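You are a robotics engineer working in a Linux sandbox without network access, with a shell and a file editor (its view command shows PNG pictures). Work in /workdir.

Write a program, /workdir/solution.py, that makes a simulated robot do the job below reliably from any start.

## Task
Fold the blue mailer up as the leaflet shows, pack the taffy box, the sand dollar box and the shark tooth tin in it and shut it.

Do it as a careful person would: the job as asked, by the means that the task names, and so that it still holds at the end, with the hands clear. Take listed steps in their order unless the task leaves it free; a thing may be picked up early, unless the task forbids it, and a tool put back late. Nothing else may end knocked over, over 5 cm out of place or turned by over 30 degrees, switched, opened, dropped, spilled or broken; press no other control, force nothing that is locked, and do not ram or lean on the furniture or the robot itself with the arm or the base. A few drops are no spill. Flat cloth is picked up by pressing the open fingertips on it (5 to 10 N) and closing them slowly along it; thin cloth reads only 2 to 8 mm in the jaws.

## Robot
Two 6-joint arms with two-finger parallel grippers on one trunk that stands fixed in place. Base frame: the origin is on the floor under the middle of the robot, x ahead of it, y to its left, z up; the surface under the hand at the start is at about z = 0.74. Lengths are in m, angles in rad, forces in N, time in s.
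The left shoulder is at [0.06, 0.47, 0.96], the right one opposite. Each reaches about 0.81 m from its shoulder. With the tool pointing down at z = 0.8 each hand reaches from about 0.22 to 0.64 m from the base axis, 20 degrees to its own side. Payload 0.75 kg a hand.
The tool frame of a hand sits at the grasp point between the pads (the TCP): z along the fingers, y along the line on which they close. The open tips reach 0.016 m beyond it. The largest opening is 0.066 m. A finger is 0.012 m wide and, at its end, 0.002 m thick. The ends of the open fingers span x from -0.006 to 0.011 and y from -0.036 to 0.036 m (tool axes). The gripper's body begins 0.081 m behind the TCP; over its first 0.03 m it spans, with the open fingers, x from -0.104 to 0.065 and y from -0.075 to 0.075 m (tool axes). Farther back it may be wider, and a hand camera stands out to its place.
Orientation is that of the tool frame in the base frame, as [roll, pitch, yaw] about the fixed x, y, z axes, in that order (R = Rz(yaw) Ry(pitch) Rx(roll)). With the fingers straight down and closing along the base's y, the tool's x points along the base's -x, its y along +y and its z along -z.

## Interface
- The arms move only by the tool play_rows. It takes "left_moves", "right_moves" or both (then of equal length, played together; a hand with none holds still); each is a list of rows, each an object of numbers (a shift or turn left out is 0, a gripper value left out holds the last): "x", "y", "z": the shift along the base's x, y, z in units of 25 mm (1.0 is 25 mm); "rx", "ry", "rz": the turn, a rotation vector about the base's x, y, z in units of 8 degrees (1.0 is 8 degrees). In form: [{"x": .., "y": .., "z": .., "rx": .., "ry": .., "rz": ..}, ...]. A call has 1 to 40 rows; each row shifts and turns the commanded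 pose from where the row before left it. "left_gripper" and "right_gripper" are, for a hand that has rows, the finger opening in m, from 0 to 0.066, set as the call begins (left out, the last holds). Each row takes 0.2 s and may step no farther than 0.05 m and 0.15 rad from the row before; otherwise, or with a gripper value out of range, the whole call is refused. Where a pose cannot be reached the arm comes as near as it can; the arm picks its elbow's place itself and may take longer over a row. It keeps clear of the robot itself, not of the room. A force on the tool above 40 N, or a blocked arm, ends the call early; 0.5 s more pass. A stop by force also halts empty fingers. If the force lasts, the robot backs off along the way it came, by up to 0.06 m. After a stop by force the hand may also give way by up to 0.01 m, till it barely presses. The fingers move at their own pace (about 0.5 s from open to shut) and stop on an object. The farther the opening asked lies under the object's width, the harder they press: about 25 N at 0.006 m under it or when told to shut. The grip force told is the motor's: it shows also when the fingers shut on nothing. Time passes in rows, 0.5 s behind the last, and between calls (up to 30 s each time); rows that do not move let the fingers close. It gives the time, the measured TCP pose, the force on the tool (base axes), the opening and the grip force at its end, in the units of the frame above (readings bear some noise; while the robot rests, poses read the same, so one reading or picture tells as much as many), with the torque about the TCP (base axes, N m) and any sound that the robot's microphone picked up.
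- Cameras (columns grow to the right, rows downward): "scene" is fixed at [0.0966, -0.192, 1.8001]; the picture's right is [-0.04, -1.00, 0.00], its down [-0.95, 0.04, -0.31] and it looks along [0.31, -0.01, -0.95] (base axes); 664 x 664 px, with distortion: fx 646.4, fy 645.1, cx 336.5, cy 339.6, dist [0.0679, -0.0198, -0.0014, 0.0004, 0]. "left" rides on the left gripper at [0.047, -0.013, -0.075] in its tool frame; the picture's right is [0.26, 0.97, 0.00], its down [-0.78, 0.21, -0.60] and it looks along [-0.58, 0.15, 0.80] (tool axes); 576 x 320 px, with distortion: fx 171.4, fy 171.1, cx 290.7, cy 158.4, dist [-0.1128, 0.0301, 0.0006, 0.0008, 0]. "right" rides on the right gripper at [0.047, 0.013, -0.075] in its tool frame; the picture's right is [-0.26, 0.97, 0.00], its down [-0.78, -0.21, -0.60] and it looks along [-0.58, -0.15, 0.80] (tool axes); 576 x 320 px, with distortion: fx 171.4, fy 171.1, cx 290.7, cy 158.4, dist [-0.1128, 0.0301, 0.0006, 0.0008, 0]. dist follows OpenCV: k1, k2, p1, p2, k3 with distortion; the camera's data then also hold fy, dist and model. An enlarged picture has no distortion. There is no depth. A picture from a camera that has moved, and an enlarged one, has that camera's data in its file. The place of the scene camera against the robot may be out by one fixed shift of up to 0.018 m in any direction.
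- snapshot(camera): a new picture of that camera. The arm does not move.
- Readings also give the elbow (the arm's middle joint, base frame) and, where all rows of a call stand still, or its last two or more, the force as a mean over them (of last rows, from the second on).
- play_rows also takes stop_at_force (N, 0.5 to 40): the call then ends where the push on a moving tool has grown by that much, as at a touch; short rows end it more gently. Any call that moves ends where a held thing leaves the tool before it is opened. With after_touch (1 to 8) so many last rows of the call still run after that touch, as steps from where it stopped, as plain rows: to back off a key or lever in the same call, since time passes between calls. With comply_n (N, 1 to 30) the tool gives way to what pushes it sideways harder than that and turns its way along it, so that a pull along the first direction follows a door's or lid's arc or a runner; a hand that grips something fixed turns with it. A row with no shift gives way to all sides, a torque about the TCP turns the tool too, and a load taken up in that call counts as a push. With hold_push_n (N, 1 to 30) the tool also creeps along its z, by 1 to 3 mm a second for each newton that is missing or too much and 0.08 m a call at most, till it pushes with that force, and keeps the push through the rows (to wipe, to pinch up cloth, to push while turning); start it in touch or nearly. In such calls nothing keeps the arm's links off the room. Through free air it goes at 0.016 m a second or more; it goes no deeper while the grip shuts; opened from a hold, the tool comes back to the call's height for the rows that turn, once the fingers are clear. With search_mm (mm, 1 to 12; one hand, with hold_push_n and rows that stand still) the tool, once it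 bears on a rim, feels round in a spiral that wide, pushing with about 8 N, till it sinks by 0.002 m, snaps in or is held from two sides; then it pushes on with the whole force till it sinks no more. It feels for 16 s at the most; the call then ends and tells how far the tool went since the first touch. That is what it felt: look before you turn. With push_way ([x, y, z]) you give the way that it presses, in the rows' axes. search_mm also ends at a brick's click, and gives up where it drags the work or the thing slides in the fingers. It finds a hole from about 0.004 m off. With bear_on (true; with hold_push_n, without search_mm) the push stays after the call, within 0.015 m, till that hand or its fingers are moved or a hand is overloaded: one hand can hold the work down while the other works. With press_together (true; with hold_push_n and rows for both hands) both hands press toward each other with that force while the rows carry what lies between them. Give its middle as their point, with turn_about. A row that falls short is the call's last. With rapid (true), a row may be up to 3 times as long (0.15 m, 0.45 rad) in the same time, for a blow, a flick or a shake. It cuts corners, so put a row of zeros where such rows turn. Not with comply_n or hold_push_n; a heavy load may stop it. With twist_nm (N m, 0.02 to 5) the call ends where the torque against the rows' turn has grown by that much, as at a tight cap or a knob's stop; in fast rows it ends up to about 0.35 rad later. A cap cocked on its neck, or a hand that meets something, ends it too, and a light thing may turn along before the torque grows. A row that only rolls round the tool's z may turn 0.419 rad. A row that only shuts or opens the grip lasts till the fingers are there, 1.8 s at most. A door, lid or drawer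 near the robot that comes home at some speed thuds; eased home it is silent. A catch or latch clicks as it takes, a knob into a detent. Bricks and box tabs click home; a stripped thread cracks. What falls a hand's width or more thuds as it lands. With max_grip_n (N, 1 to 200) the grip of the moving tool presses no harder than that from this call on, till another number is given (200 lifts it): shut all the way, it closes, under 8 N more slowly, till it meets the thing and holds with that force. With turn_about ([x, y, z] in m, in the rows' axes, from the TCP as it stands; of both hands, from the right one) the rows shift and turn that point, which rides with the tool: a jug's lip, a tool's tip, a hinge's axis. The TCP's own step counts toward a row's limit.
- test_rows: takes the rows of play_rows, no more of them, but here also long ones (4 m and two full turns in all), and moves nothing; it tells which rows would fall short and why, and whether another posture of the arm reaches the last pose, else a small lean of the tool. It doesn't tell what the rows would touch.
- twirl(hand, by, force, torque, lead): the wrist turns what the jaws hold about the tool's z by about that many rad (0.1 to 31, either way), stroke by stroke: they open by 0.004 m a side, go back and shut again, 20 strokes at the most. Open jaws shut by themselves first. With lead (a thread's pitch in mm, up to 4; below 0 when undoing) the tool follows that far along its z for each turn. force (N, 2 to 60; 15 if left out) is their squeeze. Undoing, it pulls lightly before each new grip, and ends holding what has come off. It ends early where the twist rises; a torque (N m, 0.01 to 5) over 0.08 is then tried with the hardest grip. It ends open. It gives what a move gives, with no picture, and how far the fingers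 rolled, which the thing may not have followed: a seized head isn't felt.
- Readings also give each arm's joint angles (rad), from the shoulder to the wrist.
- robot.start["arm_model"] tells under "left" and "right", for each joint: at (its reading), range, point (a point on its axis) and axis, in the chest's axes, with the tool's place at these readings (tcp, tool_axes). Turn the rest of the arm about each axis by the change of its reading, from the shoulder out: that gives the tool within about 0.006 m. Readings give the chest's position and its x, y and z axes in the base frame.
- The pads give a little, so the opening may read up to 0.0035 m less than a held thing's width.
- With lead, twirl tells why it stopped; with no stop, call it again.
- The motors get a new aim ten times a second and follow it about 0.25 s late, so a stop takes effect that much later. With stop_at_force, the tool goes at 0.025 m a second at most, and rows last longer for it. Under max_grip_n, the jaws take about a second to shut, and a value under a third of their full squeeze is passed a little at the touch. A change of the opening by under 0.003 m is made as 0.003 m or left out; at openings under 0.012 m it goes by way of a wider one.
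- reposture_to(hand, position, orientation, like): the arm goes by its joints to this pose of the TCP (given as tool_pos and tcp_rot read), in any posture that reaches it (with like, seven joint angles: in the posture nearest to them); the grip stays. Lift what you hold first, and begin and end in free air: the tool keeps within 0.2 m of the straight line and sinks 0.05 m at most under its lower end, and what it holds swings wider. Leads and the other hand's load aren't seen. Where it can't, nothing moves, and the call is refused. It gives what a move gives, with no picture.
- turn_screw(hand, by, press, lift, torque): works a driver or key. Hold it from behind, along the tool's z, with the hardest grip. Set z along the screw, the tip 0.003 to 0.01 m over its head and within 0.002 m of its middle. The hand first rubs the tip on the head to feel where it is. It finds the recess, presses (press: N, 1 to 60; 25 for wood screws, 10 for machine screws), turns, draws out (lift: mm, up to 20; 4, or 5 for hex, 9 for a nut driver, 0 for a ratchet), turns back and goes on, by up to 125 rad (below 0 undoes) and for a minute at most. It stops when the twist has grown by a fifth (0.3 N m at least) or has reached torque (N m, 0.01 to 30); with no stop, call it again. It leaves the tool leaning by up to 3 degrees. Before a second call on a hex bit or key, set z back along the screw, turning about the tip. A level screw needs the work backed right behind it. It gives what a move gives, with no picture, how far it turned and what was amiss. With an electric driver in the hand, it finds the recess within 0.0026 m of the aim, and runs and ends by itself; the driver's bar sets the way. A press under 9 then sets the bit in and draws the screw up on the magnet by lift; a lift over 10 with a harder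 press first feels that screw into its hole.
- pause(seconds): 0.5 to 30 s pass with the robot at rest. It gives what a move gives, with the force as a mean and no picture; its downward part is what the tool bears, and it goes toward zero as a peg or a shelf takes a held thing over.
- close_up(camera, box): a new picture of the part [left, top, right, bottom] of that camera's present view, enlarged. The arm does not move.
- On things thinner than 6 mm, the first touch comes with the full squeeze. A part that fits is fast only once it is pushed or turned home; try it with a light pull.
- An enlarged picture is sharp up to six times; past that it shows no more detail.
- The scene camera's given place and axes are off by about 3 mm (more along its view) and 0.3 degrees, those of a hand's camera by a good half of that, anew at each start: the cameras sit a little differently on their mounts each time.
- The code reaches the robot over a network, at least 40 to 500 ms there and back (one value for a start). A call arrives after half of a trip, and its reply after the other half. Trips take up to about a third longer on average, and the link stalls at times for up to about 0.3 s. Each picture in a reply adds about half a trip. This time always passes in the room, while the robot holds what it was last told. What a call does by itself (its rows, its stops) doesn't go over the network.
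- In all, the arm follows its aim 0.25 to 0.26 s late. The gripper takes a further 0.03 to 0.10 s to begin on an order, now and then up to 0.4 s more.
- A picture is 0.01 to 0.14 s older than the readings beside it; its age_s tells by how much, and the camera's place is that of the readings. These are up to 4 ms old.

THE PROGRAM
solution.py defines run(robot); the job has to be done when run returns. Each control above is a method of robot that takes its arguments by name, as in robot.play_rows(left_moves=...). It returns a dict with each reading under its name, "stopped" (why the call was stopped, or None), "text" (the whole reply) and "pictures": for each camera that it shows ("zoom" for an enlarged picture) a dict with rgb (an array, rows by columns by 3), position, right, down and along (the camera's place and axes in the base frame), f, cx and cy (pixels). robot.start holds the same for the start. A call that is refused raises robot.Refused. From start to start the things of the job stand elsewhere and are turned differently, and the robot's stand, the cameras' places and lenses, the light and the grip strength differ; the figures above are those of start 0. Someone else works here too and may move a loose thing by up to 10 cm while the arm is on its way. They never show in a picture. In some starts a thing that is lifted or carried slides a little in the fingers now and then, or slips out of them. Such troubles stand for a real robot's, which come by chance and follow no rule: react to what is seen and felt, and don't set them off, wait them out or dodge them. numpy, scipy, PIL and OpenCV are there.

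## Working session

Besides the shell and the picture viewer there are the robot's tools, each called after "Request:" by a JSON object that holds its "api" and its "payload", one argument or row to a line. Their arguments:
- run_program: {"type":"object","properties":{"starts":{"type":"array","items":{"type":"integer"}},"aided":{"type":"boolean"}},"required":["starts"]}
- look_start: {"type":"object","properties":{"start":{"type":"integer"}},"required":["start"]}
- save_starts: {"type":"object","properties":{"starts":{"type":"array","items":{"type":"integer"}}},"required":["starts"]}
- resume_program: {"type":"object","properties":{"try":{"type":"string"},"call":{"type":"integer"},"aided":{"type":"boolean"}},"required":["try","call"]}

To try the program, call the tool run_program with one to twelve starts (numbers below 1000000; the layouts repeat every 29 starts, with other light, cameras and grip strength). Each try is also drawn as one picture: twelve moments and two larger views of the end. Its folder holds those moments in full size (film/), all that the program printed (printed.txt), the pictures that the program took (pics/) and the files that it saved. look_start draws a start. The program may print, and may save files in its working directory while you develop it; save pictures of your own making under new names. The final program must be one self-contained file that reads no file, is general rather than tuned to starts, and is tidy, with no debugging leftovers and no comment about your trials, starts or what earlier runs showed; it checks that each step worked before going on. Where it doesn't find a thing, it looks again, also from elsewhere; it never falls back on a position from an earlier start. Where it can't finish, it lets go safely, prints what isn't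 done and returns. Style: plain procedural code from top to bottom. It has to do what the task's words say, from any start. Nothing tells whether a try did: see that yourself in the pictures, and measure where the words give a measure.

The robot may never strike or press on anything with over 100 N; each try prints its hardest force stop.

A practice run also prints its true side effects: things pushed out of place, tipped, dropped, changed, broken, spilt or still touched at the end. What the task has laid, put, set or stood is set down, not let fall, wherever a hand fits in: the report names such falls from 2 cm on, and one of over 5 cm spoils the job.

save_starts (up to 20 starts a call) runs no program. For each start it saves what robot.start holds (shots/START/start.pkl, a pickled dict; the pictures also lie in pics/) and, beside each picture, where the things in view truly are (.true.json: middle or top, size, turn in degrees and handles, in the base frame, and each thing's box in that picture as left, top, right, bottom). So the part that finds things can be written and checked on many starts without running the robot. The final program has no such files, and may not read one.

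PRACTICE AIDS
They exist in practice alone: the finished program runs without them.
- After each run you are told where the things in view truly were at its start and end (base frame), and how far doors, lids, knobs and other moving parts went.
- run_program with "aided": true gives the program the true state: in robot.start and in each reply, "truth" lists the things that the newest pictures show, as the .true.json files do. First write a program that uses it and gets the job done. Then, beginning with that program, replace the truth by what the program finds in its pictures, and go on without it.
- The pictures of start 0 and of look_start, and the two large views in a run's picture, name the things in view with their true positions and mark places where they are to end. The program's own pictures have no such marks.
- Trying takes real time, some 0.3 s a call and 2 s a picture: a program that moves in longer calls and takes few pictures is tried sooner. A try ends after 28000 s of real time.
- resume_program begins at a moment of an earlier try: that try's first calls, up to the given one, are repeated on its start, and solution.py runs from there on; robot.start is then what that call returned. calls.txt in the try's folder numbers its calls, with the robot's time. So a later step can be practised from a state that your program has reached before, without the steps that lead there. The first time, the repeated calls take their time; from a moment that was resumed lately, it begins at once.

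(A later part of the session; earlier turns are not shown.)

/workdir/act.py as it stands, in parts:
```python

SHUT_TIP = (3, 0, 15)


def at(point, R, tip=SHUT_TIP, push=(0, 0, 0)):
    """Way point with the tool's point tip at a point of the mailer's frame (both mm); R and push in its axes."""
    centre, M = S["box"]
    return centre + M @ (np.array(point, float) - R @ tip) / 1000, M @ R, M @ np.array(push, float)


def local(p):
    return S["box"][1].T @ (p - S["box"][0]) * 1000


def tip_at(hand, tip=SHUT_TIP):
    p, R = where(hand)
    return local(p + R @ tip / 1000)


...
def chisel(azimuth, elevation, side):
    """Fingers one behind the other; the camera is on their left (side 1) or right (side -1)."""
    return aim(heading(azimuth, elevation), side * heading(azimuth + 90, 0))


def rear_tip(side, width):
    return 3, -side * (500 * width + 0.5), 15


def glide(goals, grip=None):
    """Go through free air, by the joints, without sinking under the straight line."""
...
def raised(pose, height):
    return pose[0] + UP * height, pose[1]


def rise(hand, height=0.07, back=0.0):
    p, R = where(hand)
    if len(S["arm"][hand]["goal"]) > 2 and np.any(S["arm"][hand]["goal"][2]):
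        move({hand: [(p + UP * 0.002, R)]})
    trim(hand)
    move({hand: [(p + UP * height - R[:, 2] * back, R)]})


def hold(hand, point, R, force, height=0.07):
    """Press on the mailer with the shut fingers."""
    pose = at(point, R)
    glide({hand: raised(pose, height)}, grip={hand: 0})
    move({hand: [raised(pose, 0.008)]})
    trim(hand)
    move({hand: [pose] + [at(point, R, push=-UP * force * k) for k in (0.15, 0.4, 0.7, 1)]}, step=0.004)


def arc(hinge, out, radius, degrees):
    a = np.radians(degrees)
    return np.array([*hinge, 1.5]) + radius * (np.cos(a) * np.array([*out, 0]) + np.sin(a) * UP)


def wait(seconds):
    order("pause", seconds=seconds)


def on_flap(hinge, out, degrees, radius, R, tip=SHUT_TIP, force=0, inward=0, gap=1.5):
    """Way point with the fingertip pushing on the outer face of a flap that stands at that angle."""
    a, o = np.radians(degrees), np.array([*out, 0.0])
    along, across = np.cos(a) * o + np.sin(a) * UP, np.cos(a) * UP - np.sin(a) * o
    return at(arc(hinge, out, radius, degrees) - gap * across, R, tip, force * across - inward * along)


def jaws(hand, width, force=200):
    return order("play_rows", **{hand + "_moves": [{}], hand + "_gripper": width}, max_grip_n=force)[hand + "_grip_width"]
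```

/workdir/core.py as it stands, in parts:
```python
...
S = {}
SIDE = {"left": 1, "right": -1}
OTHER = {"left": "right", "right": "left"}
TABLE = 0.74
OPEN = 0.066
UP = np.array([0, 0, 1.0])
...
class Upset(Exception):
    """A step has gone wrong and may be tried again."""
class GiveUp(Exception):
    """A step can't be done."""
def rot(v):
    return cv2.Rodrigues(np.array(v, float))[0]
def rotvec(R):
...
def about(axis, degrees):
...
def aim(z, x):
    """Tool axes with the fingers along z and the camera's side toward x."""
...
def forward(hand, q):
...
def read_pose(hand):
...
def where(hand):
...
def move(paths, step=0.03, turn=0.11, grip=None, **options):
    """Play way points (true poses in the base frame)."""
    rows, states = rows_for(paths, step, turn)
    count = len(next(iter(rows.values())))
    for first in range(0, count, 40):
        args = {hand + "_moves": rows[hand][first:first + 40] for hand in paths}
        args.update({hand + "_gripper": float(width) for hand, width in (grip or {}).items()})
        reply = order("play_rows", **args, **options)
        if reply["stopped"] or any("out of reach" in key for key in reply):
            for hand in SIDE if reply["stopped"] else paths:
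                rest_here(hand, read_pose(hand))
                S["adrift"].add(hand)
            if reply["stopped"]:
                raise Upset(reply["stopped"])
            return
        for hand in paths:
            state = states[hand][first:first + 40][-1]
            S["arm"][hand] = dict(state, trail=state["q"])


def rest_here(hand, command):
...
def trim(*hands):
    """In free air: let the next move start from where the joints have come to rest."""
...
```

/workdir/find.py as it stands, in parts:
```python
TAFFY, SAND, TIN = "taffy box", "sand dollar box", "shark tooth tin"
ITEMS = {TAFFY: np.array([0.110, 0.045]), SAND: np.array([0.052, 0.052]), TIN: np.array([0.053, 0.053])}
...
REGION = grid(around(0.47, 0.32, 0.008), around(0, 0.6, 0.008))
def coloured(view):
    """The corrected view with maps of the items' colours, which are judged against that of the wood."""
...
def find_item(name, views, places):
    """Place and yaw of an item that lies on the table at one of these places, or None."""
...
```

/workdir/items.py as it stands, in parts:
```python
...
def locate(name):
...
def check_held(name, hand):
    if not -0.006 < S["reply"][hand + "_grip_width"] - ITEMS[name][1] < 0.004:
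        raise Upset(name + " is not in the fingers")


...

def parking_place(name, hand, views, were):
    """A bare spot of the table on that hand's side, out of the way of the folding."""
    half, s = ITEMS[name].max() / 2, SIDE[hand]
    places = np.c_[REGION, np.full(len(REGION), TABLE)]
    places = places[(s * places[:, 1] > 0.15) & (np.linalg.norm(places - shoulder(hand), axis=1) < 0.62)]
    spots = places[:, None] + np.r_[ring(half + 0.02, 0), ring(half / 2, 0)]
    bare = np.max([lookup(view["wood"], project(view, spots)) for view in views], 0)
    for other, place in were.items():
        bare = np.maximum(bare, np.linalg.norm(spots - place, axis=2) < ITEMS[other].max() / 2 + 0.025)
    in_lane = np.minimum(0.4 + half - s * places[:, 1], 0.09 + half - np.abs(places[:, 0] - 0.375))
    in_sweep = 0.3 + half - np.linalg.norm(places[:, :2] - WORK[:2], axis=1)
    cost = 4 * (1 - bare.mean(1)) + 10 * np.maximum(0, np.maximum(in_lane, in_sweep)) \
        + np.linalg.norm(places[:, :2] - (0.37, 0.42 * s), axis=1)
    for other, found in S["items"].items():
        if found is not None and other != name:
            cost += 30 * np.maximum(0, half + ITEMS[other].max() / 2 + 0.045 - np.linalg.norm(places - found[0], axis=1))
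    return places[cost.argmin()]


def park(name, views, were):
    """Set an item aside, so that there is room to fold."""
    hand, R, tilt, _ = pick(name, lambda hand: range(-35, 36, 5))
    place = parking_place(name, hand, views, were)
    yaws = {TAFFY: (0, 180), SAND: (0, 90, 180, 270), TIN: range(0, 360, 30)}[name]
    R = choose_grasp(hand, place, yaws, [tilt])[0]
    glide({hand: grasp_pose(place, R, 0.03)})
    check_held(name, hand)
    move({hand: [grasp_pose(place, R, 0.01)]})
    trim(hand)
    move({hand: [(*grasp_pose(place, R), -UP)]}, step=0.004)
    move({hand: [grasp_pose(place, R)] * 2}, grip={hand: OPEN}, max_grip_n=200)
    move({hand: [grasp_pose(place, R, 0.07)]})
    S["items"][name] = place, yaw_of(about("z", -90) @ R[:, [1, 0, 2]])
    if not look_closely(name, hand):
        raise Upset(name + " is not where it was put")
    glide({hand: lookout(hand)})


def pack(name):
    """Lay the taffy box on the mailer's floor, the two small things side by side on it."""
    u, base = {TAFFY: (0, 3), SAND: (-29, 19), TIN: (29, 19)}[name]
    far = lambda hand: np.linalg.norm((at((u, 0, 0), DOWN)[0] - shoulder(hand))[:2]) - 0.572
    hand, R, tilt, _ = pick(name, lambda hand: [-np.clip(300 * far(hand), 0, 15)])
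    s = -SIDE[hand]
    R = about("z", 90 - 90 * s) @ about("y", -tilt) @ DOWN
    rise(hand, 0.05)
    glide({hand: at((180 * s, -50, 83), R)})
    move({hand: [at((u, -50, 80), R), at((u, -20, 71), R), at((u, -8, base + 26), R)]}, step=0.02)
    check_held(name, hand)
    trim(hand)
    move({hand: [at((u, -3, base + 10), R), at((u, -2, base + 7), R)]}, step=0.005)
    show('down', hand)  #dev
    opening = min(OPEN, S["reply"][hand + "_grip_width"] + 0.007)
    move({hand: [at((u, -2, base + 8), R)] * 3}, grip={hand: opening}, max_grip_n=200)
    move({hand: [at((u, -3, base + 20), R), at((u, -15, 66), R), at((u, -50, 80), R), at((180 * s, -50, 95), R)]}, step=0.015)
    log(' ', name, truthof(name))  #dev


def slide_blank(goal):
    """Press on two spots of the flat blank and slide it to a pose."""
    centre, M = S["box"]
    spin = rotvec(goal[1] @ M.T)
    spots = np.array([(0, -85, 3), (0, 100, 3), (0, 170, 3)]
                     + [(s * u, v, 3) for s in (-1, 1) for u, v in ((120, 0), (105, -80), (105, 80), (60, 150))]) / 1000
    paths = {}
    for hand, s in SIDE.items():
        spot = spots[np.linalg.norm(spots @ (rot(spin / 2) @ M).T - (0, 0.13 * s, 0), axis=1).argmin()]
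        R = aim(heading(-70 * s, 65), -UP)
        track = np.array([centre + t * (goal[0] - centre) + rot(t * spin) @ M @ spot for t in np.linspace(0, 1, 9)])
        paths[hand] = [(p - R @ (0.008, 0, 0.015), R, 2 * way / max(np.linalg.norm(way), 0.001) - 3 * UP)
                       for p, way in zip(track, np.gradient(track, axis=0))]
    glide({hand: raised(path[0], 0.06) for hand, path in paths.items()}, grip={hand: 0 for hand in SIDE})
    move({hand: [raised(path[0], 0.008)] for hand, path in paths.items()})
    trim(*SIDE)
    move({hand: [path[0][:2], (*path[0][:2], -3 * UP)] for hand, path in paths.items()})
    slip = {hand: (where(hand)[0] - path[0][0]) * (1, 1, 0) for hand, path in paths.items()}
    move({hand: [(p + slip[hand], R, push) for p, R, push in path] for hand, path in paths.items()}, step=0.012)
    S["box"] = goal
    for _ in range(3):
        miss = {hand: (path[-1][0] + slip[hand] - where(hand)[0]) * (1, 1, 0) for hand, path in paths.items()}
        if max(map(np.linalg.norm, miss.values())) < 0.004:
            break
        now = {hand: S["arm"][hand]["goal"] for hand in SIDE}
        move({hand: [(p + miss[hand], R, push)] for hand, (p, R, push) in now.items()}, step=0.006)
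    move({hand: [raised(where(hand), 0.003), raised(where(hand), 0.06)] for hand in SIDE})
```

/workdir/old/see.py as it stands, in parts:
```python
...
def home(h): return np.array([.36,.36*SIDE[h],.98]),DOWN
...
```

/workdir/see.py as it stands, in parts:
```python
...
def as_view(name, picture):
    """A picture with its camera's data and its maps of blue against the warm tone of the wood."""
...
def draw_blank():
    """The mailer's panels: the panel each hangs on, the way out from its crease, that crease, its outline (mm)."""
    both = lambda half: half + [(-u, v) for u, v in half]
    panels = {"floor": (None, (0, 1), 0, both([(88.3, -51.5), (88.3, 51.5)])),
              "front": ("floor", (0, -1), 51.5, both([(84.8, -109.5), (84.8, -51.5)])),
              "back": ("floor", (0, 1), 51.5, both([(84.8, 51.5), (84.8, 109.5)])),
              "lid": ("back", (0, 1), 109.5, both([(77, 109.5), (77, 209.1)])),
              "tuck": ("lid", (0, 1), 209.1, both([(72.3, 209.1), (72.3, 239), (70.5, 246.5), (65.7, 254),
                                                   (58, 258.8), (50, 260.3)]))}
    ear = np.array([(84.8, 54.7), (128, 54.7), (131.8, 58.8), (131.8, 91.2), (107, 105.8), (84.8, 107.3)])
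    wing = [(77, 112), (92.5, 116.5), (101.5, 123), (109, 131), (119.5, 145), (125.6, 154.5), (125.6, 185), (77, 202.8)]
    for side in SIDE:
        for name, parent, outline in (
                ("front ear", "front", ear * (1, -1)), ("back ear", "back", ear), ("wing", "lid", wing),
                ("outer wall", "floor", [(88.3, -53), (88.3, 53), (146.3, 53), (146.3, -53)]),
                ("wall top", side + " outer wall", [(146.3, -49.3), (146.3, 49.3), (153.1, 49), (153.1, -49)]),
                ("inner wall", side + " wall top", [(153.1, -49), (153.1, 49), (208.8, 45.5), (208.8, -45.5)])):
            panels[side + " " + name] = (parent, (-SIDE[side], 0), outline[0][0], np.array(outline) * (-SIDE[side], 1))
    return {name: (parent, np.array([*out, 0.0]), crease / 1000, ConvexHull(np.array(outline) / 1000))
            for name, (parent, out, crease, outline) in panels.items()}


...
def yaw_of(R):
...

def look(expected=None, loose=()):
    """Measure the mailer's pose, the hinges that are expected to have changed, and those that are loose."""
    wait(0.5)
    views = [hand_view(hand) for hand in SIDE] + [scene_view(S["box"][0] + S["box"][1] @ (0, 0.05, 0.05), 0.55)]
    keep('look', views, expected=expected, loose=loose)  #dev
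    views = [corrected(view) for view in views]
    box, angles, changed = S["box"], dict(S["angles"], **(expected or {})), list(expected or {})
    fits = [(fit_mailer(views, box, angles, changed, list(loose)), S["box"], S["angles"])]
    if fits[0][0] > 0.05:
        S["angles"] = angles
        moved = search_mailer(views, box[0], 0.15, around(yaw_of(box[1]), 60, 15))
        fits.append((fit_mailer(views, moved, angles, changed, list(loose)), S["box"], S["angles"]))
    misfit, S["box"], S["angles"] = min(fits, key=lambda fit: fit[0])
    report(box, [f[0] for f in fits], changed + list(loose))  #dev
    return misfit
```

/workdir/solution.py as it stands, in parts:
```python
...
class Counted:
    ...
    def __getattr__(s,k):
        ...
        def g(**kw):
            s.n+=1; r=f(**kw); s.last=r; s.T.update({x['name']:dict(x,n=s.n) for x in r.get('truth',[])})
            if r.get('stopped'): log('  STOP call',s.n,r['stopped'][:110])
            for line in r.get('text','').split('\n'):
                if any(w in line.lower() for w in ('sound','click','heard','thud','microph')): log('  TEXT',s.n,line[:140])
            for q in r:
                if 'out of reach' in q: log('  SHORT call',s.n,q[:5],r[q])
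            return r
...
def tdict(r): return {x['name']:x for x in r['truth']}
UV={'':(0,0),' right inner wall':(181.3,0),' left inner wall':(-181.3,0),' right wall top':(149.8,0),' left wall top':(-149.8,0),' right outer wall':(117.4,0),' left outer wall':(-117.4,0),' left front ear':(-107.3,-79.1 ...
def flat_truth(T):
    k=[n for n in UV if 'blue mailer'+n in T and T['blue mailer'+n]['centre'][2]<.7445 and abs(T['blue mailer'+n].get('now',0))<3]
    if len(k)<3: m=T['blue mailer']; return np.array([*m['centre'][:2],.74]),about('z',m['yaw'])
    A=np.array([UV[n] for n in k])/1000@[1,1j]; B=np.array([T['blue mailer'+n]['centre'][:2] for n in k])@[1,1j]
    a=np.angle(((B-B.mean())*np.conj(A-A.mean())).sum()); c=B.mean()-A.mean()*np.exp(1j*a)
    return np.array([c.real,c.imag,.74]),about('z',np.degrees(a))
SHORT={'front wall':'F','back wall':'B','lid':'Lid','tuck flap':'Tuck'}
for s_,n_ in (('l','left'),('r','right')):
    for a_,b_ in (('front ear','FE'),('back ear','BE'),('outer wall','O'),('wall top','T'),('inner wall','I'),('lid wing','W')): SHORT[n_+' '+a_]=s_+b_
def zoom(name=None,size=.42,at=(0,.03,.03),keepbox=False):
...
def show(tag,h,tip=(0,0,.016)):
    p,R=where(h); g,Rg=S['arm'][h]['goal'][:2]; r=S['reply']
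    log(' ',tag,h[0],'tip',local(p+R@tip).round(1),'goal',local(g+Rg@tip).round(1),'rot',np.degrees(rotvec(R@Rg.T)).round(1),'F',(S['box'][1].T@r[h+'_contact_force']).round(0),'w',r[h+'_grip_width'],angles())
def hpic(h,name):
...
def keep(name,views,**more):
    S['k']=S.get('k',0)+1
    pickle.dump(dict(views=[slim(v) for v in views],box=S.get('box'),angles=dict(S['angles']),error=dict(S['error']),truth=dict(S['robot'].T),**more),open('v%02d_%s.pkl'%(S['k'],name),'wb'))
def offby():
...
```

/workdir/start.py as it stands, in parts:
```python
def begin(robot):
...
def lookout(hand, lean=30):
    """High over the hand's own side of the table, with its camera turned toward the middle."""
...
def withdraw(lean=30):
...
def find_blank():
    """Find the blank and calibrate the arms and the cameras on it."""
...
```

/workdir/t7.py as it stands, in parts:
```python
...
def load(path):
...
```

```bash
cd /workdir && cp dev.py old/dev_a.py && cp fold.py old/fold_a.py && cp lid.py old/lid_a.py && mkdir -p old/exp && mv e[0-9]*.py a[0-9].py old/exp/ && cat > dev.py <<'EOF'
import pickle, os, glob, time
np.set_printoptions(precision=4,suppress=True,linewidth=200)
ASSIST=True
def log(*a):
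    with open('log.txt','a') as f: print(*a,file=f)
class Counted:
    def __init__(s,r,n=0): s.r=r; s.n=n; s.start=r.start; s.Refused=r.Refused; s.last=None; s.T={x['name']:dict(x,n=n) for x in r.start.get('truth',[])}
    def __getattr__(s,k):
        f=getattr(s.r,k)
        def g(**kw):
            s.n+=1; r=f(**kw); s.last=r; s.T.update({x['name']:dict(x,n=s.n) for x in r.get('truth',[])})
            if r.get('stopped'): log('  STOP call',s.n,r['stopped'][:110])
            for line in r.get('text','').split('\n'):
                if any(w in line.lower() for w in ('sound','click','heard','thud','microph')): log('  TEXT',s.n,line[:140])
            for q in r:
                if 'out of reach' in q: log('  SHORT call',s.n,q[:5],r[q])
            return r
        return g
def ckpt(name):
    if 'DRY' in globals(): return
    wait(.5); S['stage']=S.get('stage',0)+1
    d={k:v for k,v in S.items() if k not in('robot','scene','views')}; d['n']=S['robot'].n; d['T']=S['robot'].T; d['scene']=slim(S['scene']); d['views']=[slim(v) for v in S.get('views',[])]
    r=S['reply']; pickle.dump(d,open('ck_%d_%.1f_%.3f.pkl'%(d['n'],r['clock'],r['left_tool_pos'][0]),'wb')); log('CKPT',name,d['n'],'t=%.0f'%r['clock'])
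def resume(robot):
    """begin, or pick up the checkpoint that matches robot.start"""
    r=robot.start
    if r.get('clock',0)<1: begin(Counted(robot)); S['skip']=0; return
    fs=sorted(glob.glob('/workdir/runs/*/ck_*_%.1f_%.3f.pkl'%(r['clock'],r['left_tool_pos'][0])))
    if not fs:
        fs=[f for f in sorted(glob.glob('/workdir/runs/*/ck_*_*_%.3f.pkl'%r['left_tool_pos'][0])) if abs(float(f.split('_')[-2])-r['clock'])<3]
    d=pickle.load(open(fs[-1],'rb')); S.update(d); S['robot']=Counted(robot,d['n']); S['robot'].T=d['T']; S['reply']=r; S['skip']=d['stage']
    S['views']=[coloured(as_view(v['name'],v)|({'q':v['q']} if 'q' in v else {})) for v in d['views']]; log('RESUMED',fs[-1])
def skip():
    S['skip']-=1; return S['skip']>=0
def tdict(r): return {x['name']:x for x in r.get('truth',[])}
UV={'':(0,0),' right inner wall':(181.3,0),' left inner wall':(-181.3,0),' right wall top':(149.8,0),' left wall top':(-149.8,0),' right outer wall':(117.4,0),' left outer wall':(-117.4,0),' left front ear':(-107.3,-79.1),' right front ear':(107.3,-79.1),' left back ear':(-107.3,79.1),' right back ear':(107.3,79.1)}
def flat_truth(T):
    m=T['blue mailer']
    k=[n for n in UV if 'blue mailer'+n in T and T['blue mailer'+n].get('n')==m.get('n') and T['blue mailer'+n]['centre'][2]<.7445 and abs(T['blue mailer'+n].get('now',0))<3]
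    if len(k)<4: return np.array([*m['centre'][:2],.74]),about('z',m['yaw'])
    A=np.array([UV[n] for n in k])/1000@[1,1j]; B=np.array([T['blue mailer'+n]['centre'][:2] for n in k])@[1,1j]
    a=np.angle(((B-B.mean())*np.conj(A-A.mean())).sum()); c=B.mean()-A.mean()*np.exp(1j*a)
    return np.array([c.real,c.imag,.74]),about('z',np.degrees(a))
SHORT={'front wall':'F','back wall':'B','lid':'Lid','tuck flap':'Tuck'}; MINE={'front':'F','back':'B','lid':'Lid','tuck':'Tuck'}
for s_,n_ in (('l','left'),('r','right')):
    for a_,b_ in (('front ear','FE'),('back ear','BE'),('outer wall','O'),('wall top','T'),('inner wall','I'),('lid wing','W')): SHORT[n_+' '+a_]=s_+b_; MINE[n_+' '+a_.replace('lid ','')]=s_+b_
def tangles(T=None):
    return {SHORT[n[12:]]:t['now'] for n,t in (S['robot'].T if T is None else T).items() if 'now' in t and n[12:] in SHORT}
def boxoff():
    T=S['robot'].T
    if 'blue mailer' not in T: return np.zeros(3)
    c,M=flat_truth(T); return np.r_[local(c-S.get('gauge',0))[:2],(yaw_of(M)-yaw_of(S['box'][1])+180)%360-180]
def offby(): return 'box(%.0f %.0f y%.0f)'%tuple(boxoff())
def changes():
    A=tangles(); old=S.get('shown',{}); d={k:v for k,v in A.items() if abs(v-old.get(k,0))>2.5}; S['shown']={**old,**d}
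    return ' '.join('%s=%.0f'%kv for kv in sorted(d.items()))
def show(tag,h,tip=(3,0,15)):
    tip=np.array(tip)/1000; p,R=where(h); g,Rg=S['arm'][h]['goal'][:2]; r=S['reply']; m=S['robot'].T.get('blue mailer',{})
    log('  ',tag,h[0],'tip',local(p+R@tip).round().astype(int),'d',(local(p+R@tip)-local(g+Rg@tip)).round().astype(int),'F',(S['box'][1].T@r[h+'_contact_force']).round().astype(int),'w%.0f'%(r[h+'_grip_width']*1e3),offby(),'t%s'%m['tilt'] if m.get('tilt') else '',changes())
def slim(v): return {k:x for k,x in v.items() if not (isinstance(x,np.ndarray) and x.shape==v['rgb'].shape[:2])}
def keep(name,views,**more):
    S['k']=S.get('k',0)+1
    pickle.dump(dict(views=[slim(v) for v in views],box=S.get('box'),angles=dict(S['angles']),error=dict(S['error']),truth=dict(S['robot'].T),gauge=S.get('gauge',0),n=S['robot'].n,**more),open('v%02d_%s.pkl'%(S['k'],name),'wb'))
def report(box,misfits,names):
    A=tangles(); d=boxoff(); moved=local(box[0])[:2]
    err={n:S['angles'].get(n,0)-A[MINE[n]] for n in S['angles'] if MINE[n] in A}
    bad=bool(A) and (np.hypot(*d[:2])>6 or abs(d[2])>3 or any(abs(err.get(n,0))>15 for n in names))
    log('  LOOK %d'%S['k'],'FAIL'*bad,'err(%.1f %.1f y%.1f)'%tuple(d),'moved %.0f'%np.hypot(*moved),'mis',np.round(misfits,3),' '.join('%s=%.0f(%+.0f)'%(MINE[n],S['angles'][n],err.get(n,np.nan)) for n in names))
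    if bad and ASSIST:
        c,M=flat_truth(S['robot'].T); S['box']=c-S['gauge'],M; S['angles'].update({n:A[MINE[n]] for n in S['angles'] if MINE[n] in A})
def itemoff(name):
    t=S['robot'].T.get(name); f=S['items'].get(name)
    if not t or not f: return 'no truth' if f else 'NOT FOUND'
    p=180 if name==TAFFY else 90
    return 'err %s y%.0f'%(((np.array(t['centre'])-S['gauge']-f[0])[:2]*1e3).round(),0 if name==TIN else (t['yaw']-f[1]+p/2)%p-p/2)
def truthof(name):
    t=S['robot'].T.get(name)
    if not t: return ''
    c,M=flat_truth(S['robot'].T); return 'at %s yaw %.0f tilt %s'%((M.T@(np.array(t['centre'])-c)*1e3).round(),(t.get('yaw',0)-yaw_of(M)+45)%90-45,t.get('tilt'))
EOF
python3 - <<'EOF'
import re
s=open('/workdir/act.py').read()
s=s.replace('''def hold(hand, point, R, force, height=0.07):
    """Press on the mailer with the shut fingers."""
    pose = at(point, R)
    glide({hand: raised(pose, height)}, grip={hand: 0})
    move({hand: [raised(pose, 0.008)]})
    trim(hand)
    move({hand: [pose] + [at(point, R, push=-UP * force * k) for k in (0.15, 0.4, 0.7, 1)]}, step=0.004)
''','''def glance(expected=None):
    """Make sure that the mailer still lies about where it was last seen."""
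    centre, M = S["box"]
    look(expected)
    if np.linalg.norm(S["box"][0] - centre) > 0.015 or abs(yaw_of(S["box"][1] @ M.T)) > 6:
        raise Upset("the mailer has moved")


def hold(hand, point, R, height=0.08):
    """Press on the mailer with the shut fingers."""
    glide({hand: raised(at(point, R), height)}, grip={hand: 0})
    glance()
    move({hand: [raised(at(point, R), 0.008)]})
    trim(hand)
    move({hand: [at(point, R, push=-force * UP) for force in (0, 2.5, 7, 12, 17)]}, step=0.004)
    show('hold', hand)  #dev
''')
s=s.replace('''SHUT_TIP = (3, 0, 15)
''','''SHUT_TIP = (3, 0, 15)
WORK = np.array([0.385, 0, TABLE])
''')
open('/workdir/act.py','w').write(s)
EOF
cat > fold.py <<'EOF'


def lay_out():
    """Turn the flat blank so that its front points at one arm and its lid at the other."""
    side = 1 if abs(yaw_of(S["box"][1])) > 135 else -1
    goal = np.array([0.39, 0.04 * side, TABLE]), about("z", 90 + 90 * side)
    for _ in range(7):
        turn = yaw_of(goal[1] @ S["box"][1].T)
        if abs(turn) < 4 and np.linalg.norm(S["box"][0] - goal[0]) < 0.012:
            return ("left", "right")[::side]
        strokes = np.ceil(abs(turn) / 50)
        slide_blank(goal if strokes < 2 else (np.array([0.36, 0.03, TABLE]), about("z", turn / strokes) @ S["box"][1]))
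        look()
    raise Upset("the blank doesn't slide")


def pry(hand, hinge, out, radius, side, force, lift, degrees, bow=0):
    """Raise a flat flap by the friction of a fingertip on its edge, till its crease keeps some of the bend."""
    o = np.array([*out, 0.0])
    R, tip = chisel(np.degrees(np.arctan2(-o[1], -o[0])), 80, side), rear_tip(side, OPEN)
    edge = np.array([*hinge, 0]) + radius * o
    glide({hand: at(edge + 6 * o + 50 * UP, R, tip)}, grip={hand: OPEN})
    glance()
    move({hand: [at(edge + 6 * o + 7 * UP, R, tip)]})
    trim(hand)
    move({hand: [at(edge + 5 * o, R, tip, -k * UP) for k in (1, 4, 1.5)]
          + [at(edge, R, tip, -2 * UP - 7 * k * o) for k in (0.3, 0.7, 1)]}, step=0.004)
    show('edge', hand, tip)  #dev
    move({hand: [on_flap(hinge, out, degrees * t, radius - bow * t * t, R, tip, min(1, 0.3 + 2 * t) * lift,
                         min(force, 8 + 16 * t)) for t in (0, 0.12, 0.25, 0.4, 0.55, 0.7, 0.85, 1)]}, step=0.012)
    show('pried', hand, tip)  #dev
    wait(1.5)
    top = tip_at(hand, tip)
    move({hand: [at(top, R, tip), at(top + 15 * o, R, tip), at(edge + 14 * o + 25 * UP, R, tip)]})
    show('let go', hand, tip)  #dev


def slip_under(hand, hinge, out, radius, side, depth):
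    """Bring the rear fingertip under the raised edge of a flap."""
    o = np.array([*out, 0.0])
    R, tip = chisel(np.degrees(np.arctan2(-o[1], -o[0])), 45, side), rear_tip(side, 0.036)
    edge = np.array([*hinge, 2.5]) + radius * o
    glide({hand: at(edge + 14 * o + 18 * UP, R, tip)}, grip={hand: 0.036})
    move({hand: [at(edge + 9 * o + 4 * UP, R, tip)]})
    trim(hand)
    move({hand: [at(edge + 5 * o, R, tip), at(edge - 4 * o, R, tip), at(edge - depth * o + UP, R, tip, -2 * o)]}, step=0.004)
    show('under', hand, tip)  #dev
    return tip


def fold_front():
    """Fold the front wall far over, so that it springs back to upright."""
    front, back = S["hands"]
    s = SIDE[front]
    hinge, out = (22 * s, -51.5), (0, -1)
    hold(back, (22 * s, 32, 3), chisel(-90, 50, s))
    if S["angles"].get("front", 0) < 12:
        pry(front, hinge, out, 58, -s, 13, 4.5, 35)
    tip = slip_under(front, hinge, out, 58, -s, 8)
    R = chisel(90, 50, -s)
    move({front: [on_flap(hinge, out, b, 51, R, tip, 4, np.interp(b, (0, 60, 100, 130), (5, 0, 0, 1.2)),
                          np.interp(b, (0, 50), (5, 1.5))) for b in range(15, 140, 10)]
          + [on_flap(hinge, out, 143, 51, R, tip, 8, 2), on_flap(hinge, out, 146, 51, R, tip, 11, 3)]}, step=0.012)
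    show('over', front, tip)  #dev
    wait(9)
    show('held', front, tip)  #dev
    move({front: [on_flap(hinge, out, b, 51, R, tip) for b in (125, 105, 85, 65)] + [at((22 * s, -95, 75), R, tip)]}, step=0.02)
    show('back', front, tip)  #dev
    rise(back, 0.1, 0.05)
    rise(front)
    look({"front": 86, "left front ear": -15, "right front ear": -15})
    return S["angles"]["front"] > 74


def fold_back():
    """Raise the back wall by the lid, then fold it far over; the holding hand leans out of the lid's way."""
    front, back = S["hands"]
    s = SIDE[front]
    hinge, out = (0, 51.5), (0, 1)
    lean = lambda elevation: chisel(-90, elevation, s)
    hold(front, (0, -15, 3), chisel(90, 82, -s), 0.09)
    move({front: [at((0, -15, 3), chisel(90, e, -s), push=-17 * UP) for e in (74, 66, 58, 50)]})
    S["angles"]["front"] = 55
    show('leant', front)  #dev
    if S["angles"].get("back", 0) < 18:
        pry(back, hinge, out, 208.8, s, 9, 1.25, 27, 3)
        tip = slip_under(back, hinge, out, 208.8, s, 12)
        move({back: [on_flap(hinge, out, b, r, lean(e), tip, 1.8, 2) for b, r, e in
                     ((5, 193, 45), (12, 185, 40), (20, 180, 38), (35, 180, 38), (50, 180, 48), (65, 180, 60), (78, 180, 64))]})
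        show('up', back, tip)  #dev
        wait(1)
        move({back: [on_flap(hinge, out, b, r, lean(e), tip) for b, r, e in ((60, 185, 55), (46, 195, 46), (44, 235, 44))]})
        show('off', back, tip)  #dev
    glide({back: at((0, 270, 70), lean(28))}, grip={back: 0})
    move({back: [at((0, 170, 50), lean(25))]})
    move({back: [on_flap(hinge, out, b, r, lean(25), force=f) for b, r, f in
                 ((42, 125, 2), (55, 115, 3), (68, 100, 3), (76, 54, 5), (92, 52, 7))]}, step=0.02)
    show('up', back)  #dev
    move({back: [on_flap(hinge, out, b, 52, lean(e), force=f, inward=f / 8) for b, e, f in
                 ((105, 27, 7), (118, 30, 10), (130, 35, 12), (140, 40, 15), (146, 42, 16))]}, step=0.012)
    show('over', back)  #dev
    wait(8)
    show('held', back)  #dev
    move({back: [on_flap(hinge, out, b, 50, lean(27), force=f) for b, f in ((130, 6), (110, 2), (90, 0), (70, 0))]
          + [at((0, 170, 45), lean(25)), at((0, 250, 60), lean(25))]}, step=0.02)
    move({front: [at((0, -15, 3), chisel(90, e, -s), push=-8 * UP) for e in (60, 70, 82)]})
    show('upright', front)  #dev
    rise(front, 0.09)
    glide({back: lookout(back)})
    look({"back": 84, "lid": -25, "front": 71, "left back ear": -19, "right back ear": -19})
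    return S["angles"]["back"] > 72


def carry(hand, goal):
    """Take the mailer by its front wall and slide it to a pose."""
    side, wall = -SIDE[hand], S["angles"]["front"]
    R, point = chisel(90, min(wall, 84), side), arc((-30 * side, -51.5), (0, -1), 32, wall)
    glide({hand: raised(at(point, R), 0.06)}, grip={hand: 0.04})
    glance()
    move({hand: [raised(at(point, R), 0.01)]})
    trim(hand)
    move({hand: [at(point, R)]})
    jaws(hand, 0, 12)
    show('gripped', hand)  #dev
    centre, M = S["box"]
    spin, path = rotvec(goal[1] @ M.T), []
    for t in np.linspace(0, 1, 9):
        bow = np.sin(np.pi * t) * abs(spin[2]) * np.array([-0.016, 0.025, 0])
        S["box"] = centre + t * (goal[0] - centre) + bow, rot(t * spin) @ M
        path.append(raised(at(point, R), 0.001))
    move({hand: path + [at(point, R)]}, step=0.02, turn=0.09)
    show('carried', hand)  #dev
    jaws(hand, 0.04)
    move({hand: [raised(at(point, R), 0.11)]})
    glide({hand: lookout(hand)})
    look()


def face_robot():
    """Bring the mailer to where each hand has a side of it, with the lid away from the robot."""
    for _ in range(3):
        turn = yaw_of(about("z", 90) @ S["box"][1])
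        if abs(turn) < 6 and np.linalg.norm(S["box"][0] - WORK) < 0.02:
            return True
        withdraw()
        carry("right" if turn > 0 else "left", (WORK, about("z", -90)))
    raise Upset("the mailer doesn't slide")


def on_ear(s, end, wall, degrees, R, force, height=14):
    a = np.radians(degrees)
    along, across = np.array([s * np.cos(a), 0, np.sin(a)]), np.array([-s * np.sin(a), 0, np.cos(a)])
    Q = about("x", end * wall)
    point = np.array([0, end * 51.5, 1.5]) + Q @ (np.array([s * 84.8, end * height, 0]) + 36 * along - 2.5 * across)
    return at(point, R, push=force * Q @ across)


def fold_ears(hand):
    """Fold the two ears of a side far in; the hands stay at the mailer."""
    s = -SIDE[hand]
    azimuth = 90 + 90 * s
    glide({hand: at((170 * s, 0, 90), chisel(azimuth, 45, s))}, grip={hand: 0})
    hold(OTHER[hand], (35 * s, -3, 3), about("x", 6) @ chisel(azimuth + 180, 62, s))
    for end in (-1, 1):
        lean = lambda b: about("x", 14 - 3 * end) @ chisel(azimuth - s * end * np.interp(b, (60, 150), (0, 15)), 46, s)
        move({hand: [at((160 * s, 0, 35), lean(0)), at((160 * s, end * 95, 22), lean(0)), on_ear(s, end, 80, -58, lean(0), 0)]})
        trim(hand)
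        move({hand: [on_ear(s, end, 80, b, lean(b), np.interp(b, (-5, 15), (0, 2.5)), np.interp(b, (55, 95, 146), (12, 19, 10)))
                     for b in (-30, -5, 15, 35, 55, 75, 95, 115, 132, 146)]}, step=0.012)
        show('ear', hand)  #dev
        wait(2)
        move({hand: [on_ear(s, end, 80, b, lean(b), 0, 10) for b in (130, 105, 80, 60)]}, step=0.02)
        show('back', hand)  #dev
    move({hand: [at((160 * s, 20, 70), lean(0))]})
    right_walls(hand)
    rise(OTHER[hand], 0.1)
    withdraw()
    ears = [hand + " front ear", hand + " back ear"]
    look({**dict.fromkeys(ears, 88), "front": 87, "back": 86, "lid": -21})
    return min(S["angles"][ear] for ear in ears) > 65


def right_walls(hand):
    """Push the front and the back wall upright again, while the other hand holds the mailer."""
    s = -SIDE[hand]
    R = about("x", 15) @ chisel(90 + 90 * s, 44, s)
    move({hand: [at((145 * s, -60, 40), R), at((110 * s, -88, 32), R), at((72 * s, -85, 30), R)]})
    move({hand: [at((72 * s, -66, 30), R), at((72 * s, -58, 30), R, push=(0, 2, 0))]}, step=0.008)
    show('front', hand)  #dev
    Q = about("x", 8) @ chisel(90 + 100 * s, 35, s)
    move({hand: [at((74 * s, -75, 30), R), at((140 * s, -75, 45), R), at((160 * s, 30, 100), Q), at((155 * s, 135, 110), Q),
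                 at((104 * s, 135, 110), Q)]})
    move({hand: [at((104 * s, 64, 110), Q)]}, step=0.015)
    show('back', hand)  #dev
    move({hand: [at((104 * s, 105, 110), Q), at((165 * s, 105, 110), Q), at((180 * s, 20, 90), Q)]})
    show('done', hand)  #dev


def on_inner(s, roll, radius, R, tip, force):
    """Way point with the fingertip on a side's inner wall, which is rolled that far over the ears."""
    top, a = np.radians(min(roll, 90)), np.radians(roll)
    along, across = np.array([-s * np.sin(a), 0, np.cos(a)]), np.array([-s * np.cos(a), 0, -np.sin(a)])
    hinge = np.array([s * (88.3 - 6.8 * np.sin(top)), 0, 59.5 + 6.8 * np.cos(top)])
    return at(hinge + radius * along - 2 * across, R, tip, force * across)


def fold_side(hand):
    """Raise a side's outer wall, roll its inner wall over the ears and press the tab into its slot."""
    s, other = -SIDE[hand], OTHER[hand]
    lean = lambda elevation: about("x", np.interp(elevation, (45, 66), (0, 16))) @ chisel(90 + 90 * s, elevation, s)
    hinge, out = (88.3 * s, -22), (s, 0)
    hold(other, (-12 * s, -5, 3), about("x", 6) @ chisel(270 + 90 * s, 66, s))
    pry(hand, (146.3 * s, -22), out, 62.5, s, 9, 2.9, 44, 0.5)
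    tip = slip_under(hand, hinge, out, 120.5, s, 12)
    move({hand: [on_flap(hinge, out, b, r, lean(e), tip, 2) for b, r, e in
                 ((8, 106, 45), (20, 102, 42), (35, 100, 40), (50, 100, 40), (65, 100, 45), (80, 100, 50), (98, 100, 55))]},
         step=0.02)
    show('up', hand, tip)  #dev
    move({hand: [on_flap(hinge, out, b, r, lean(e), tip) for b, r, e in
                 ((80, 106, 50), (60, 108, 45), (45, 112, 42), (38, 140, 42))]})
    tip = rear_tip(-s, 0.048)
    move({hand: [at((205 * s, 0, 70), lean(50), tip), at((170 * s, 0, 62), lean(50), tip)]}, grip={hand: 0.048})
    show('off', hand, tip)  #dev
    trim(hand)
    move({hand: [on_flap((88.3 * s, 0), out, b, r, lean(50), tip, 2) for b, r in ((45, 90), (60, 84), (75, 80), (85, 80))]})
    show('o85', hand, tip)  #dev
    move({hand: [on_inner(s, roll, r, lean(e), tip, 7) for roll, r, e in
                 ((30, 15, 50), (55, 15, 55), (80, 15, 60), (102, 16, 66))]}, step=0.01, turn=0.06)
    show('roll102', hand, tip)  #dev
    rise(other, 0.05, 0.1)
    move({hand: [on_inner(s, roll, r, lean(e), tip, f) for roll, r, e, f in
                 ((108, 26, 78, 5), (114, 38, 90, 4), (122, 43, 90, 3), (130, 48, 90, 3))]}, step=0.01, turn=0.06)
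    show('roll130', hand, tip)  #dev
    move({hand: [at((u * s, 0, w), lean(90), push=-2 * UP) for u, w in
                 ((70, 27), (76, 25), (82, 22), (85, 20), (85, 18), (85, 18))]}, grip={hand: 0}, max_grip_n=24)
    show('pinch', hand)  #dev
    seated = seat_tab(hand, lean(90))
    withdraw()
    S["angles"].update({hand + " front ear": 89, hand + " back ear": 89, hand + " wall top": 90})
    look({hand + " outer wall": 90, hand + " inner wall": 90})
    return seated and S["angles"][hand + " outer wall"] > 80


def seat_tab(hand, R):
    """Squeeze the rolled wall, then draw the eased fingers down it till the tab clicks into its slot."""
    s = -SIDE[hand]
    S["heard"].clear()
    for _ in range(3):
        jaws(hand, 0)
        show('hard', hand)  #dev
        move({hand: [at((85 * s, 0, 17), R, push=-k * UP) for k in (6, 12, 17)]}, step=0.005)
        move({hand: [at((85 * s, 0, 16), R, push=-17 * UP)] * 8}, grip={hand: 0.0052})
        show('eased', hand)  #dev
        move({hand: [at((85 * s, 0, 14), R)]})
        jaws(hand, 0.024)
        if any("click" in line for line in S["heard"]):
            break
        move({hand: [at((85 * s, 0, 17), R)]})
    move({hand: [at((85 * s, 0, 100), R)]}, grip={hand: 0.04})
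    show('off', hand)  #dev
    return any("click" in line for line in S["heard"])
EOF
cat > lid.py <<'EOF'


LID_HINGE = np.array([0, 52.5, 59.5])


def spoke(degrees):
    """Direction in the mailer's frame, counted from backward over upward to forward."""
    return np.array([0, np.cos(np.radians(degrees)), np.sin(np.radians(degrees))])


def lid_angle():
    return S["angles"]["back"] + S["angles"]["lid"]


def hold_floor(hand):
    s = SIDE[hand]
    hold(hand, (20 * s, -8, 3), about("x", 8) @ chisel(90 - 90 * s, 70, s), 0.085)


def crease_tuck(hand):
    """Pinch the tuck flap from the side and roll it over."""
    s = -SIDE[hand]

    def pose(u, tilt, tuck, force=0):
        lid = lid_angle() + tilt
        point = LID_HINGE + 99.6 * spoke(lid) + 22 * spoke(lid + tuck) + [u * s, 0, 0]
        return at(point, aim((-s, 0, 0), spoke(lid + tuck)), push=-force * spoke(lid + 90))

    hold_floor(OTHER[hand])
    glide({hand: pose(150, 0, S["angles"].get("tuck", 0))}, grip={hand: 0.05})
    glance({"lid": S["angles"]["lid"], "tuck": S["angles"].get("tuck", 0)})
    tuck = S["angles"]["tuck"]
    move({hand: [pose(80, 0, tuck)]})
    trim(hand)
    move({hand: [pose(59, 0, tuck)]}, step=0.01)
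    jaws(hand, 0)
    show('pinched', hand)  #dev
    move({hand: [pose(59, min(b / 4, 4), b, min(b / 8, 2)) for b in np.linspace(tuck, 120, 13)]})
    show('rolled', hand)  #dev
    wait(2)
    move({hand: [pose(59, 2, b) for b in range(110, 59, -10)]})
    jaws(hand, 0.02)
    move({hand: [pose(150, 2, 60)]})
    show('off', hand)  #dev
    rise(OTHER[hand], 0.11)
    withdraw()
    look({"lid": -22, "tuck": 60})
    return S["angles"]["tuck"] > 40


def fold_wing(hand):
    """Push a wing of the lid far over, from behind."""
    s = -SIDE[hand]
    u = np.array([s, 0, 0])

    def pose(wing, force, tilt, d=33):
        w, normal = np.radians(wing), spoke(lid_angle() + tilt + 90)
        along, across = np.cos(w) * u + np.sin(w) * normal, np.cos(w) * normal - np.sin(w) * u
        R = about("x", 10) @ chisel(90 + 90 * s + s * np.interp(wing, (0, 90, 165), (15, 0, -20)), 28, s)
        point = LID_HINGE + 77 * u + 39 * spoke(lid_angle() + tilt) + d * along - (2 + 4 * abs(np.cos(w))) * across
        return at(point, R, push=force * across)

    hold_floor(OTHER[hand])
    glide({hand: pose(-20, 0, -10, 100)}, grip={hand: 0})
    move({hand: [pose(-25, 0, 0, 40)]})
    trim(hand)
    move({hand: [pose(*a) for a in ((0, 1, 0), (18, 5, 10), (40, 5, 9), (65, 5, 6), (90, 5, 1), (110, 5, -5), (130, 5, -12),
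                                    (150, 6, -18), (160, 5, -20))]}, step=0.008)
    show('wing', hand)  #dev
    wait(3)
    move({hand: [pose(*a) for a in ((145, 3, -15), (120, 1, -8), (95, 0, -3), (70, 0, 0), (50, 0, 0, 70))]}, step=0.02)
    show('off', hand)  #dev
    rise(OTHER[hand], 0.11)
    withdraw()
    look({"lid": -25, hand + " wing": 96})
    return S["angles"][hand + " wing"] > 80


def hold_wall(hand):
    """Press on a side wall with one fingertip; the other lies against its outer face."""
    s = -SIDE[hand]
    R, tip = about("x", 8) @ chisel(90 + 90 * s, 45, s), (3, s * 4.5, 15.5)
    pose = lambda u, w, force=0: at((u * s, 0, w), R, tip, (-0.08 * force * s, 0, -force))
    glide({hand: pose(125, 110)}, grip={hand: 0.009})
    glance()
    move({hand: [pose(98, 66)]})
    trim(hand)
    move({hand: [pose(90, 64), pose(82, 64)] + [pose(82, 61, force) for force in (0, 3, 7, 12, 18)]}, step=0.004)
    show('holding', hand, tip)  #dev


def lower_lid(hand):
    """Shut the lid with its tuck flap outside: the wings go in and the lid's crease takes a set."""
    s = -SIDE[hand]
    lean = lambda b: about("x", np.interp(b, (60, 150), (-25, 5))) @ chisel(90 + 90 * s, np.interp(b, (60, 150), (32, 72)), s)
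    pose = lambda b, force: at(LID_HINGE + np.interp(b, (60, 130), (92, 85)) * spoke(b)
                               - np.interp(b, (60, 130), (12, 3)) * spoke(b + 90), lean(b), push=force * spoke(b + 90))
    p, R, _ = pose(lid_angle() - 10, 0)
    glide({hand: (p - 0.1 * R[:, 2], R)}, grip={hand: 0})
    move({hand: [(p, R)]})
    move({hand: [pose(b, 3) for b in np.linspace(lid_angle(), 175, 12)]}, step=0.012)
    show('lid', hand)  #dev
    wait(5)
    move({hand: [pose(b, 0) for b in (160, 145, 130, 115, 100)]}, step=0.02)
    show('up', hand)  #dev
    rise(hand, 0.03, 0.1)
    look({"lid": 51, "tuck": 56})


def on_tuck(u, lid, tuck, R, tip, force=0, drag=0):
    along, across = spoke(lid + tuck), spoke(lid + tuck + 90)
    return at(LID_HINGE + (u, 0, 0) + 99.6 * spoke(lid) + 37 * along - 2 * across, R, tip, force * across - drag * along)


def tuck_in(hand):
    """The lower finger bends the tuck flap in behind the front wall; the upper one then presses the lid home."""
    s, lid, tuck = SIDE[hand], lid_angle(), S["angles"]["tuck"]
    R, tip, upper = chisel(90 - 12 * s, 68, -s), rear_tip(-s, 0.057), rear_tip(s, 0.057)
    pose = lambda lid, tuck, *push: on_tuck(TUCK_U * s, lid, tuck, R, tip, *push)
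    glide({hand: pose(lid - 16, tuck)}, grip={hand: 0.057})
    move({hand: [pose(lid - 6, tuck)]})
    trim(hand)
    for a in ((lid + 2, tuck, 0.5), (135, 76, 3, 1), (138, 90, 5, 1), (141, 103, 6.5), (143, 116, 7.5), (150, 116, 7, -1),
              (157, 114, 6, -2)):
        move({hand: [pose(*a)]}, step=0.012)
        show('tuck%d/%d' % a[:2], hand, tip)  #dev
    for v, w, force in ((-2, 82, 3), (-12, 80, 4), (-20, 72, 5), (-22, 64, 6), (-22, 59, 7)):
        move({hand: [at((TUCK_U * s, v, w), R, upper, -force * UP)]}, step=0.008)
        show('lid%d' % w, hand, upper)  #dev
    wait(6)
    rise(hand, 0.08)
    show('off', hand)  #dev


TUCK_U = 25


def shut():
    hold_wall("right")
    if lid_angle() < 125:
        lower_lid("left")
    if lid_angle() > 115:
        tuck_in("left")
    rise("right", 0.05, 0.05)
    withdraw()
    wait(5)
    look({"lid": 91, "tuck": 89})
    return lid_angle() > 174 and S["angles"]["tuck"] > 70
EOF
cat > main.py <<'EOF'


def let_go():
    """Take the hands off whatever they touch, and up out of the way."""
    for hand in SIDE:
        if where(hand)[0][2] < TABLE + 0.2:
            rest_here(hand, read_pose(hand) if hand in S["adrift"] else S["arm"][hand]["command"])
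            jaws(hand, min(OPEN, S["reply"][hand + "_grip_width"] + 0.01))
            rise(hand, 0.06, 0.03)
    withdraw()


def insist(what, *steps):
    """Do the steps till the last one tells that they have worked."""
    if skip(): return  #dev
    for _ in range(3):
        log('STEP', what)  #dev
        try:
            if [step() for step in steps][-1]:
                ckpt(what)  #dev
                return
            log('NOT DONE', what)  #dev
        except Upset as upset:
            log('UPSET', what, upset)  #dev
            print(what + ":", upset)
            let_go()
            look(S["angles"])
    raise GiveUp(what)


def find_all():
    S["views"] = [coloured(view) for view in find_blank()]
    for name in ITEMS:
        S["items"][name] = find_item(name, S["views"], REGION)
        log(' ', name, itemoff(name))  #dev
    S["were"] = {name: locate(name)[0] for name in ITEMS}
    return True


def set_aside(name):
    if obstruction(name, locate(name)[0]) > -0.03:
        park(name)
    return True


def choose_hands():
    withdraw()
    look()
    S["hands"] = lay_out()
    return True


def run(robot):
    resume(robot)  #dev
    try:
        insist("finding the things", find_all)
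        for name in sorted(ITEMS, key=lambda name: S["were"][name][0]):
            insist("setting the " + name + " aside", lambda: set_aside(name))
        insist("laying the blank out", choose_hands)
        insist("folding the front wall", fold_front)
        insist("folding the back wall", fold_back)
        insist("turning the mailer", face_robot)
        for hand in ("right", "left"):
            insist("folding the " + hand + " ears", face_robot, lambda: fold_ears(hand))
        for hand in SIDE:
            insist("folding the " + hand + " side", face_robot, lambda: fold_side(hand))
        insist("creasing the tuck flap", face_robot, lambda: crease_tuck("left"))
        for hand in SIDE:
            insist("folding the " + hand + " wing", face_robot, lambda: fold_wing(hand))
        for name in ITEMS:
            insist("packing the " + name, face_robot, lambda: pack(name))
        insist("shutting the lid", shut)
    except (GiveUp, robot.Refused) as trouble:
        log('GIVE UP', trouble)  #dev
        print("Not done:", trouble)
        let_go()
EOF
python3 - <<'EOF'
s=open('/workdir/items.py').read()
s=s.replace('''def parking_place(name, hand, views, were):
    """A bare spot of the table on that hand's side, out of the way of the folding."""
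''','''def obstruction(name, places):
    """How far an item at these places reaches into the room that the folding takes."""
    half = ITEMS[name].max() / 2
    in_lane = np.minimum(0.4 - np.abs(places[..., 1]), 0.09 - np.abs(places[..., 0] - 0.375))
    return half + np.maximum(in_lane, 0.3 - np.linalg.norm(places - WORK, axis=-1))


def parking_place(name, hand):
    """A bare spot of the table on that hand's side, out of the way of the folding."""
''')
s=s.replace('''for view in views], 0)
    for other, place in were.items():''','''for view in S["views"]], 0)
    for other, place in S["were"].items():''')
s=s.replace('''    in_lane = np.minimum(0.4 + half - s * places[:, 1], 0.09 + half - np.abs(places[:, 0] - 0.375))
    in_sweep = 0.3 + half - np.linalg.norm(places[:, :2] - WORK[:2], axis=1)
    cost = 4 * (1 - bare.mean(1)) + 10 * np.maximum(0, np.maximum(in_lane, in_sweep)) \\
''','''    cost = 4 * (1 - bare.mean(1)) + 10 * np.maximum(0, obstruction(name, places)) \\
''')
s=s.replace('def park(name, views, were):','def park(name):').replace('parking_place(name, hand, views, were)','parking_place(name, hand)')
s=s.replace('''    log(' ', name, truthof(name))  #dev
''','''    withdraw()
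    look()
    log(' ', name, truthof(name))  #dev
    return True
''')
s=s.replace('''    glide({hand: raised(path[0], 0.06) for hand, path in paths.items()}, grip={hand: 0 for hand in SIDE})
''','''    glide({hand: raised(path[0], 0.06) for hand, path in paths.items()}, grip={hand: 0 for hand in SIDE})
    glance()
''')
open('/workdir/items.py','w').write(s)
s=open('/workdir/see.py').read()
s=s.replace('''def look(expected=None, loose=()):
    """Measure the mailer's pose, the hinges that are expected to have changed, and those that are loose."""
    wait(0.5)
''','''def look(expected=None):
    """Measure the mailer's pose and its hinges; those that are expected to have changed are sought widely."""
    loose = [name for name in S["angles"] if "wall" not in name]
    wait(0.5)
''')
open('/workdir/see.py','w').write(s)
EOF
cat > B <<'EOF'
#!/bin/bash
cd /workdir; ./mk core.py dev.py see.py find.py act.py start.py items.py fold.py lid.py main.py "$@"
EOF
chmod +x B; ./B; wc -l solution.py; ls runs/052_start0
```

```text
1497 solution.py
calls.txt
ck_cal.pkl
film
film.png
log.txt
pics
printed.txt
solution.py
v01_cal.pkl
v02_sand.pkl
v03_shar.pkl
```

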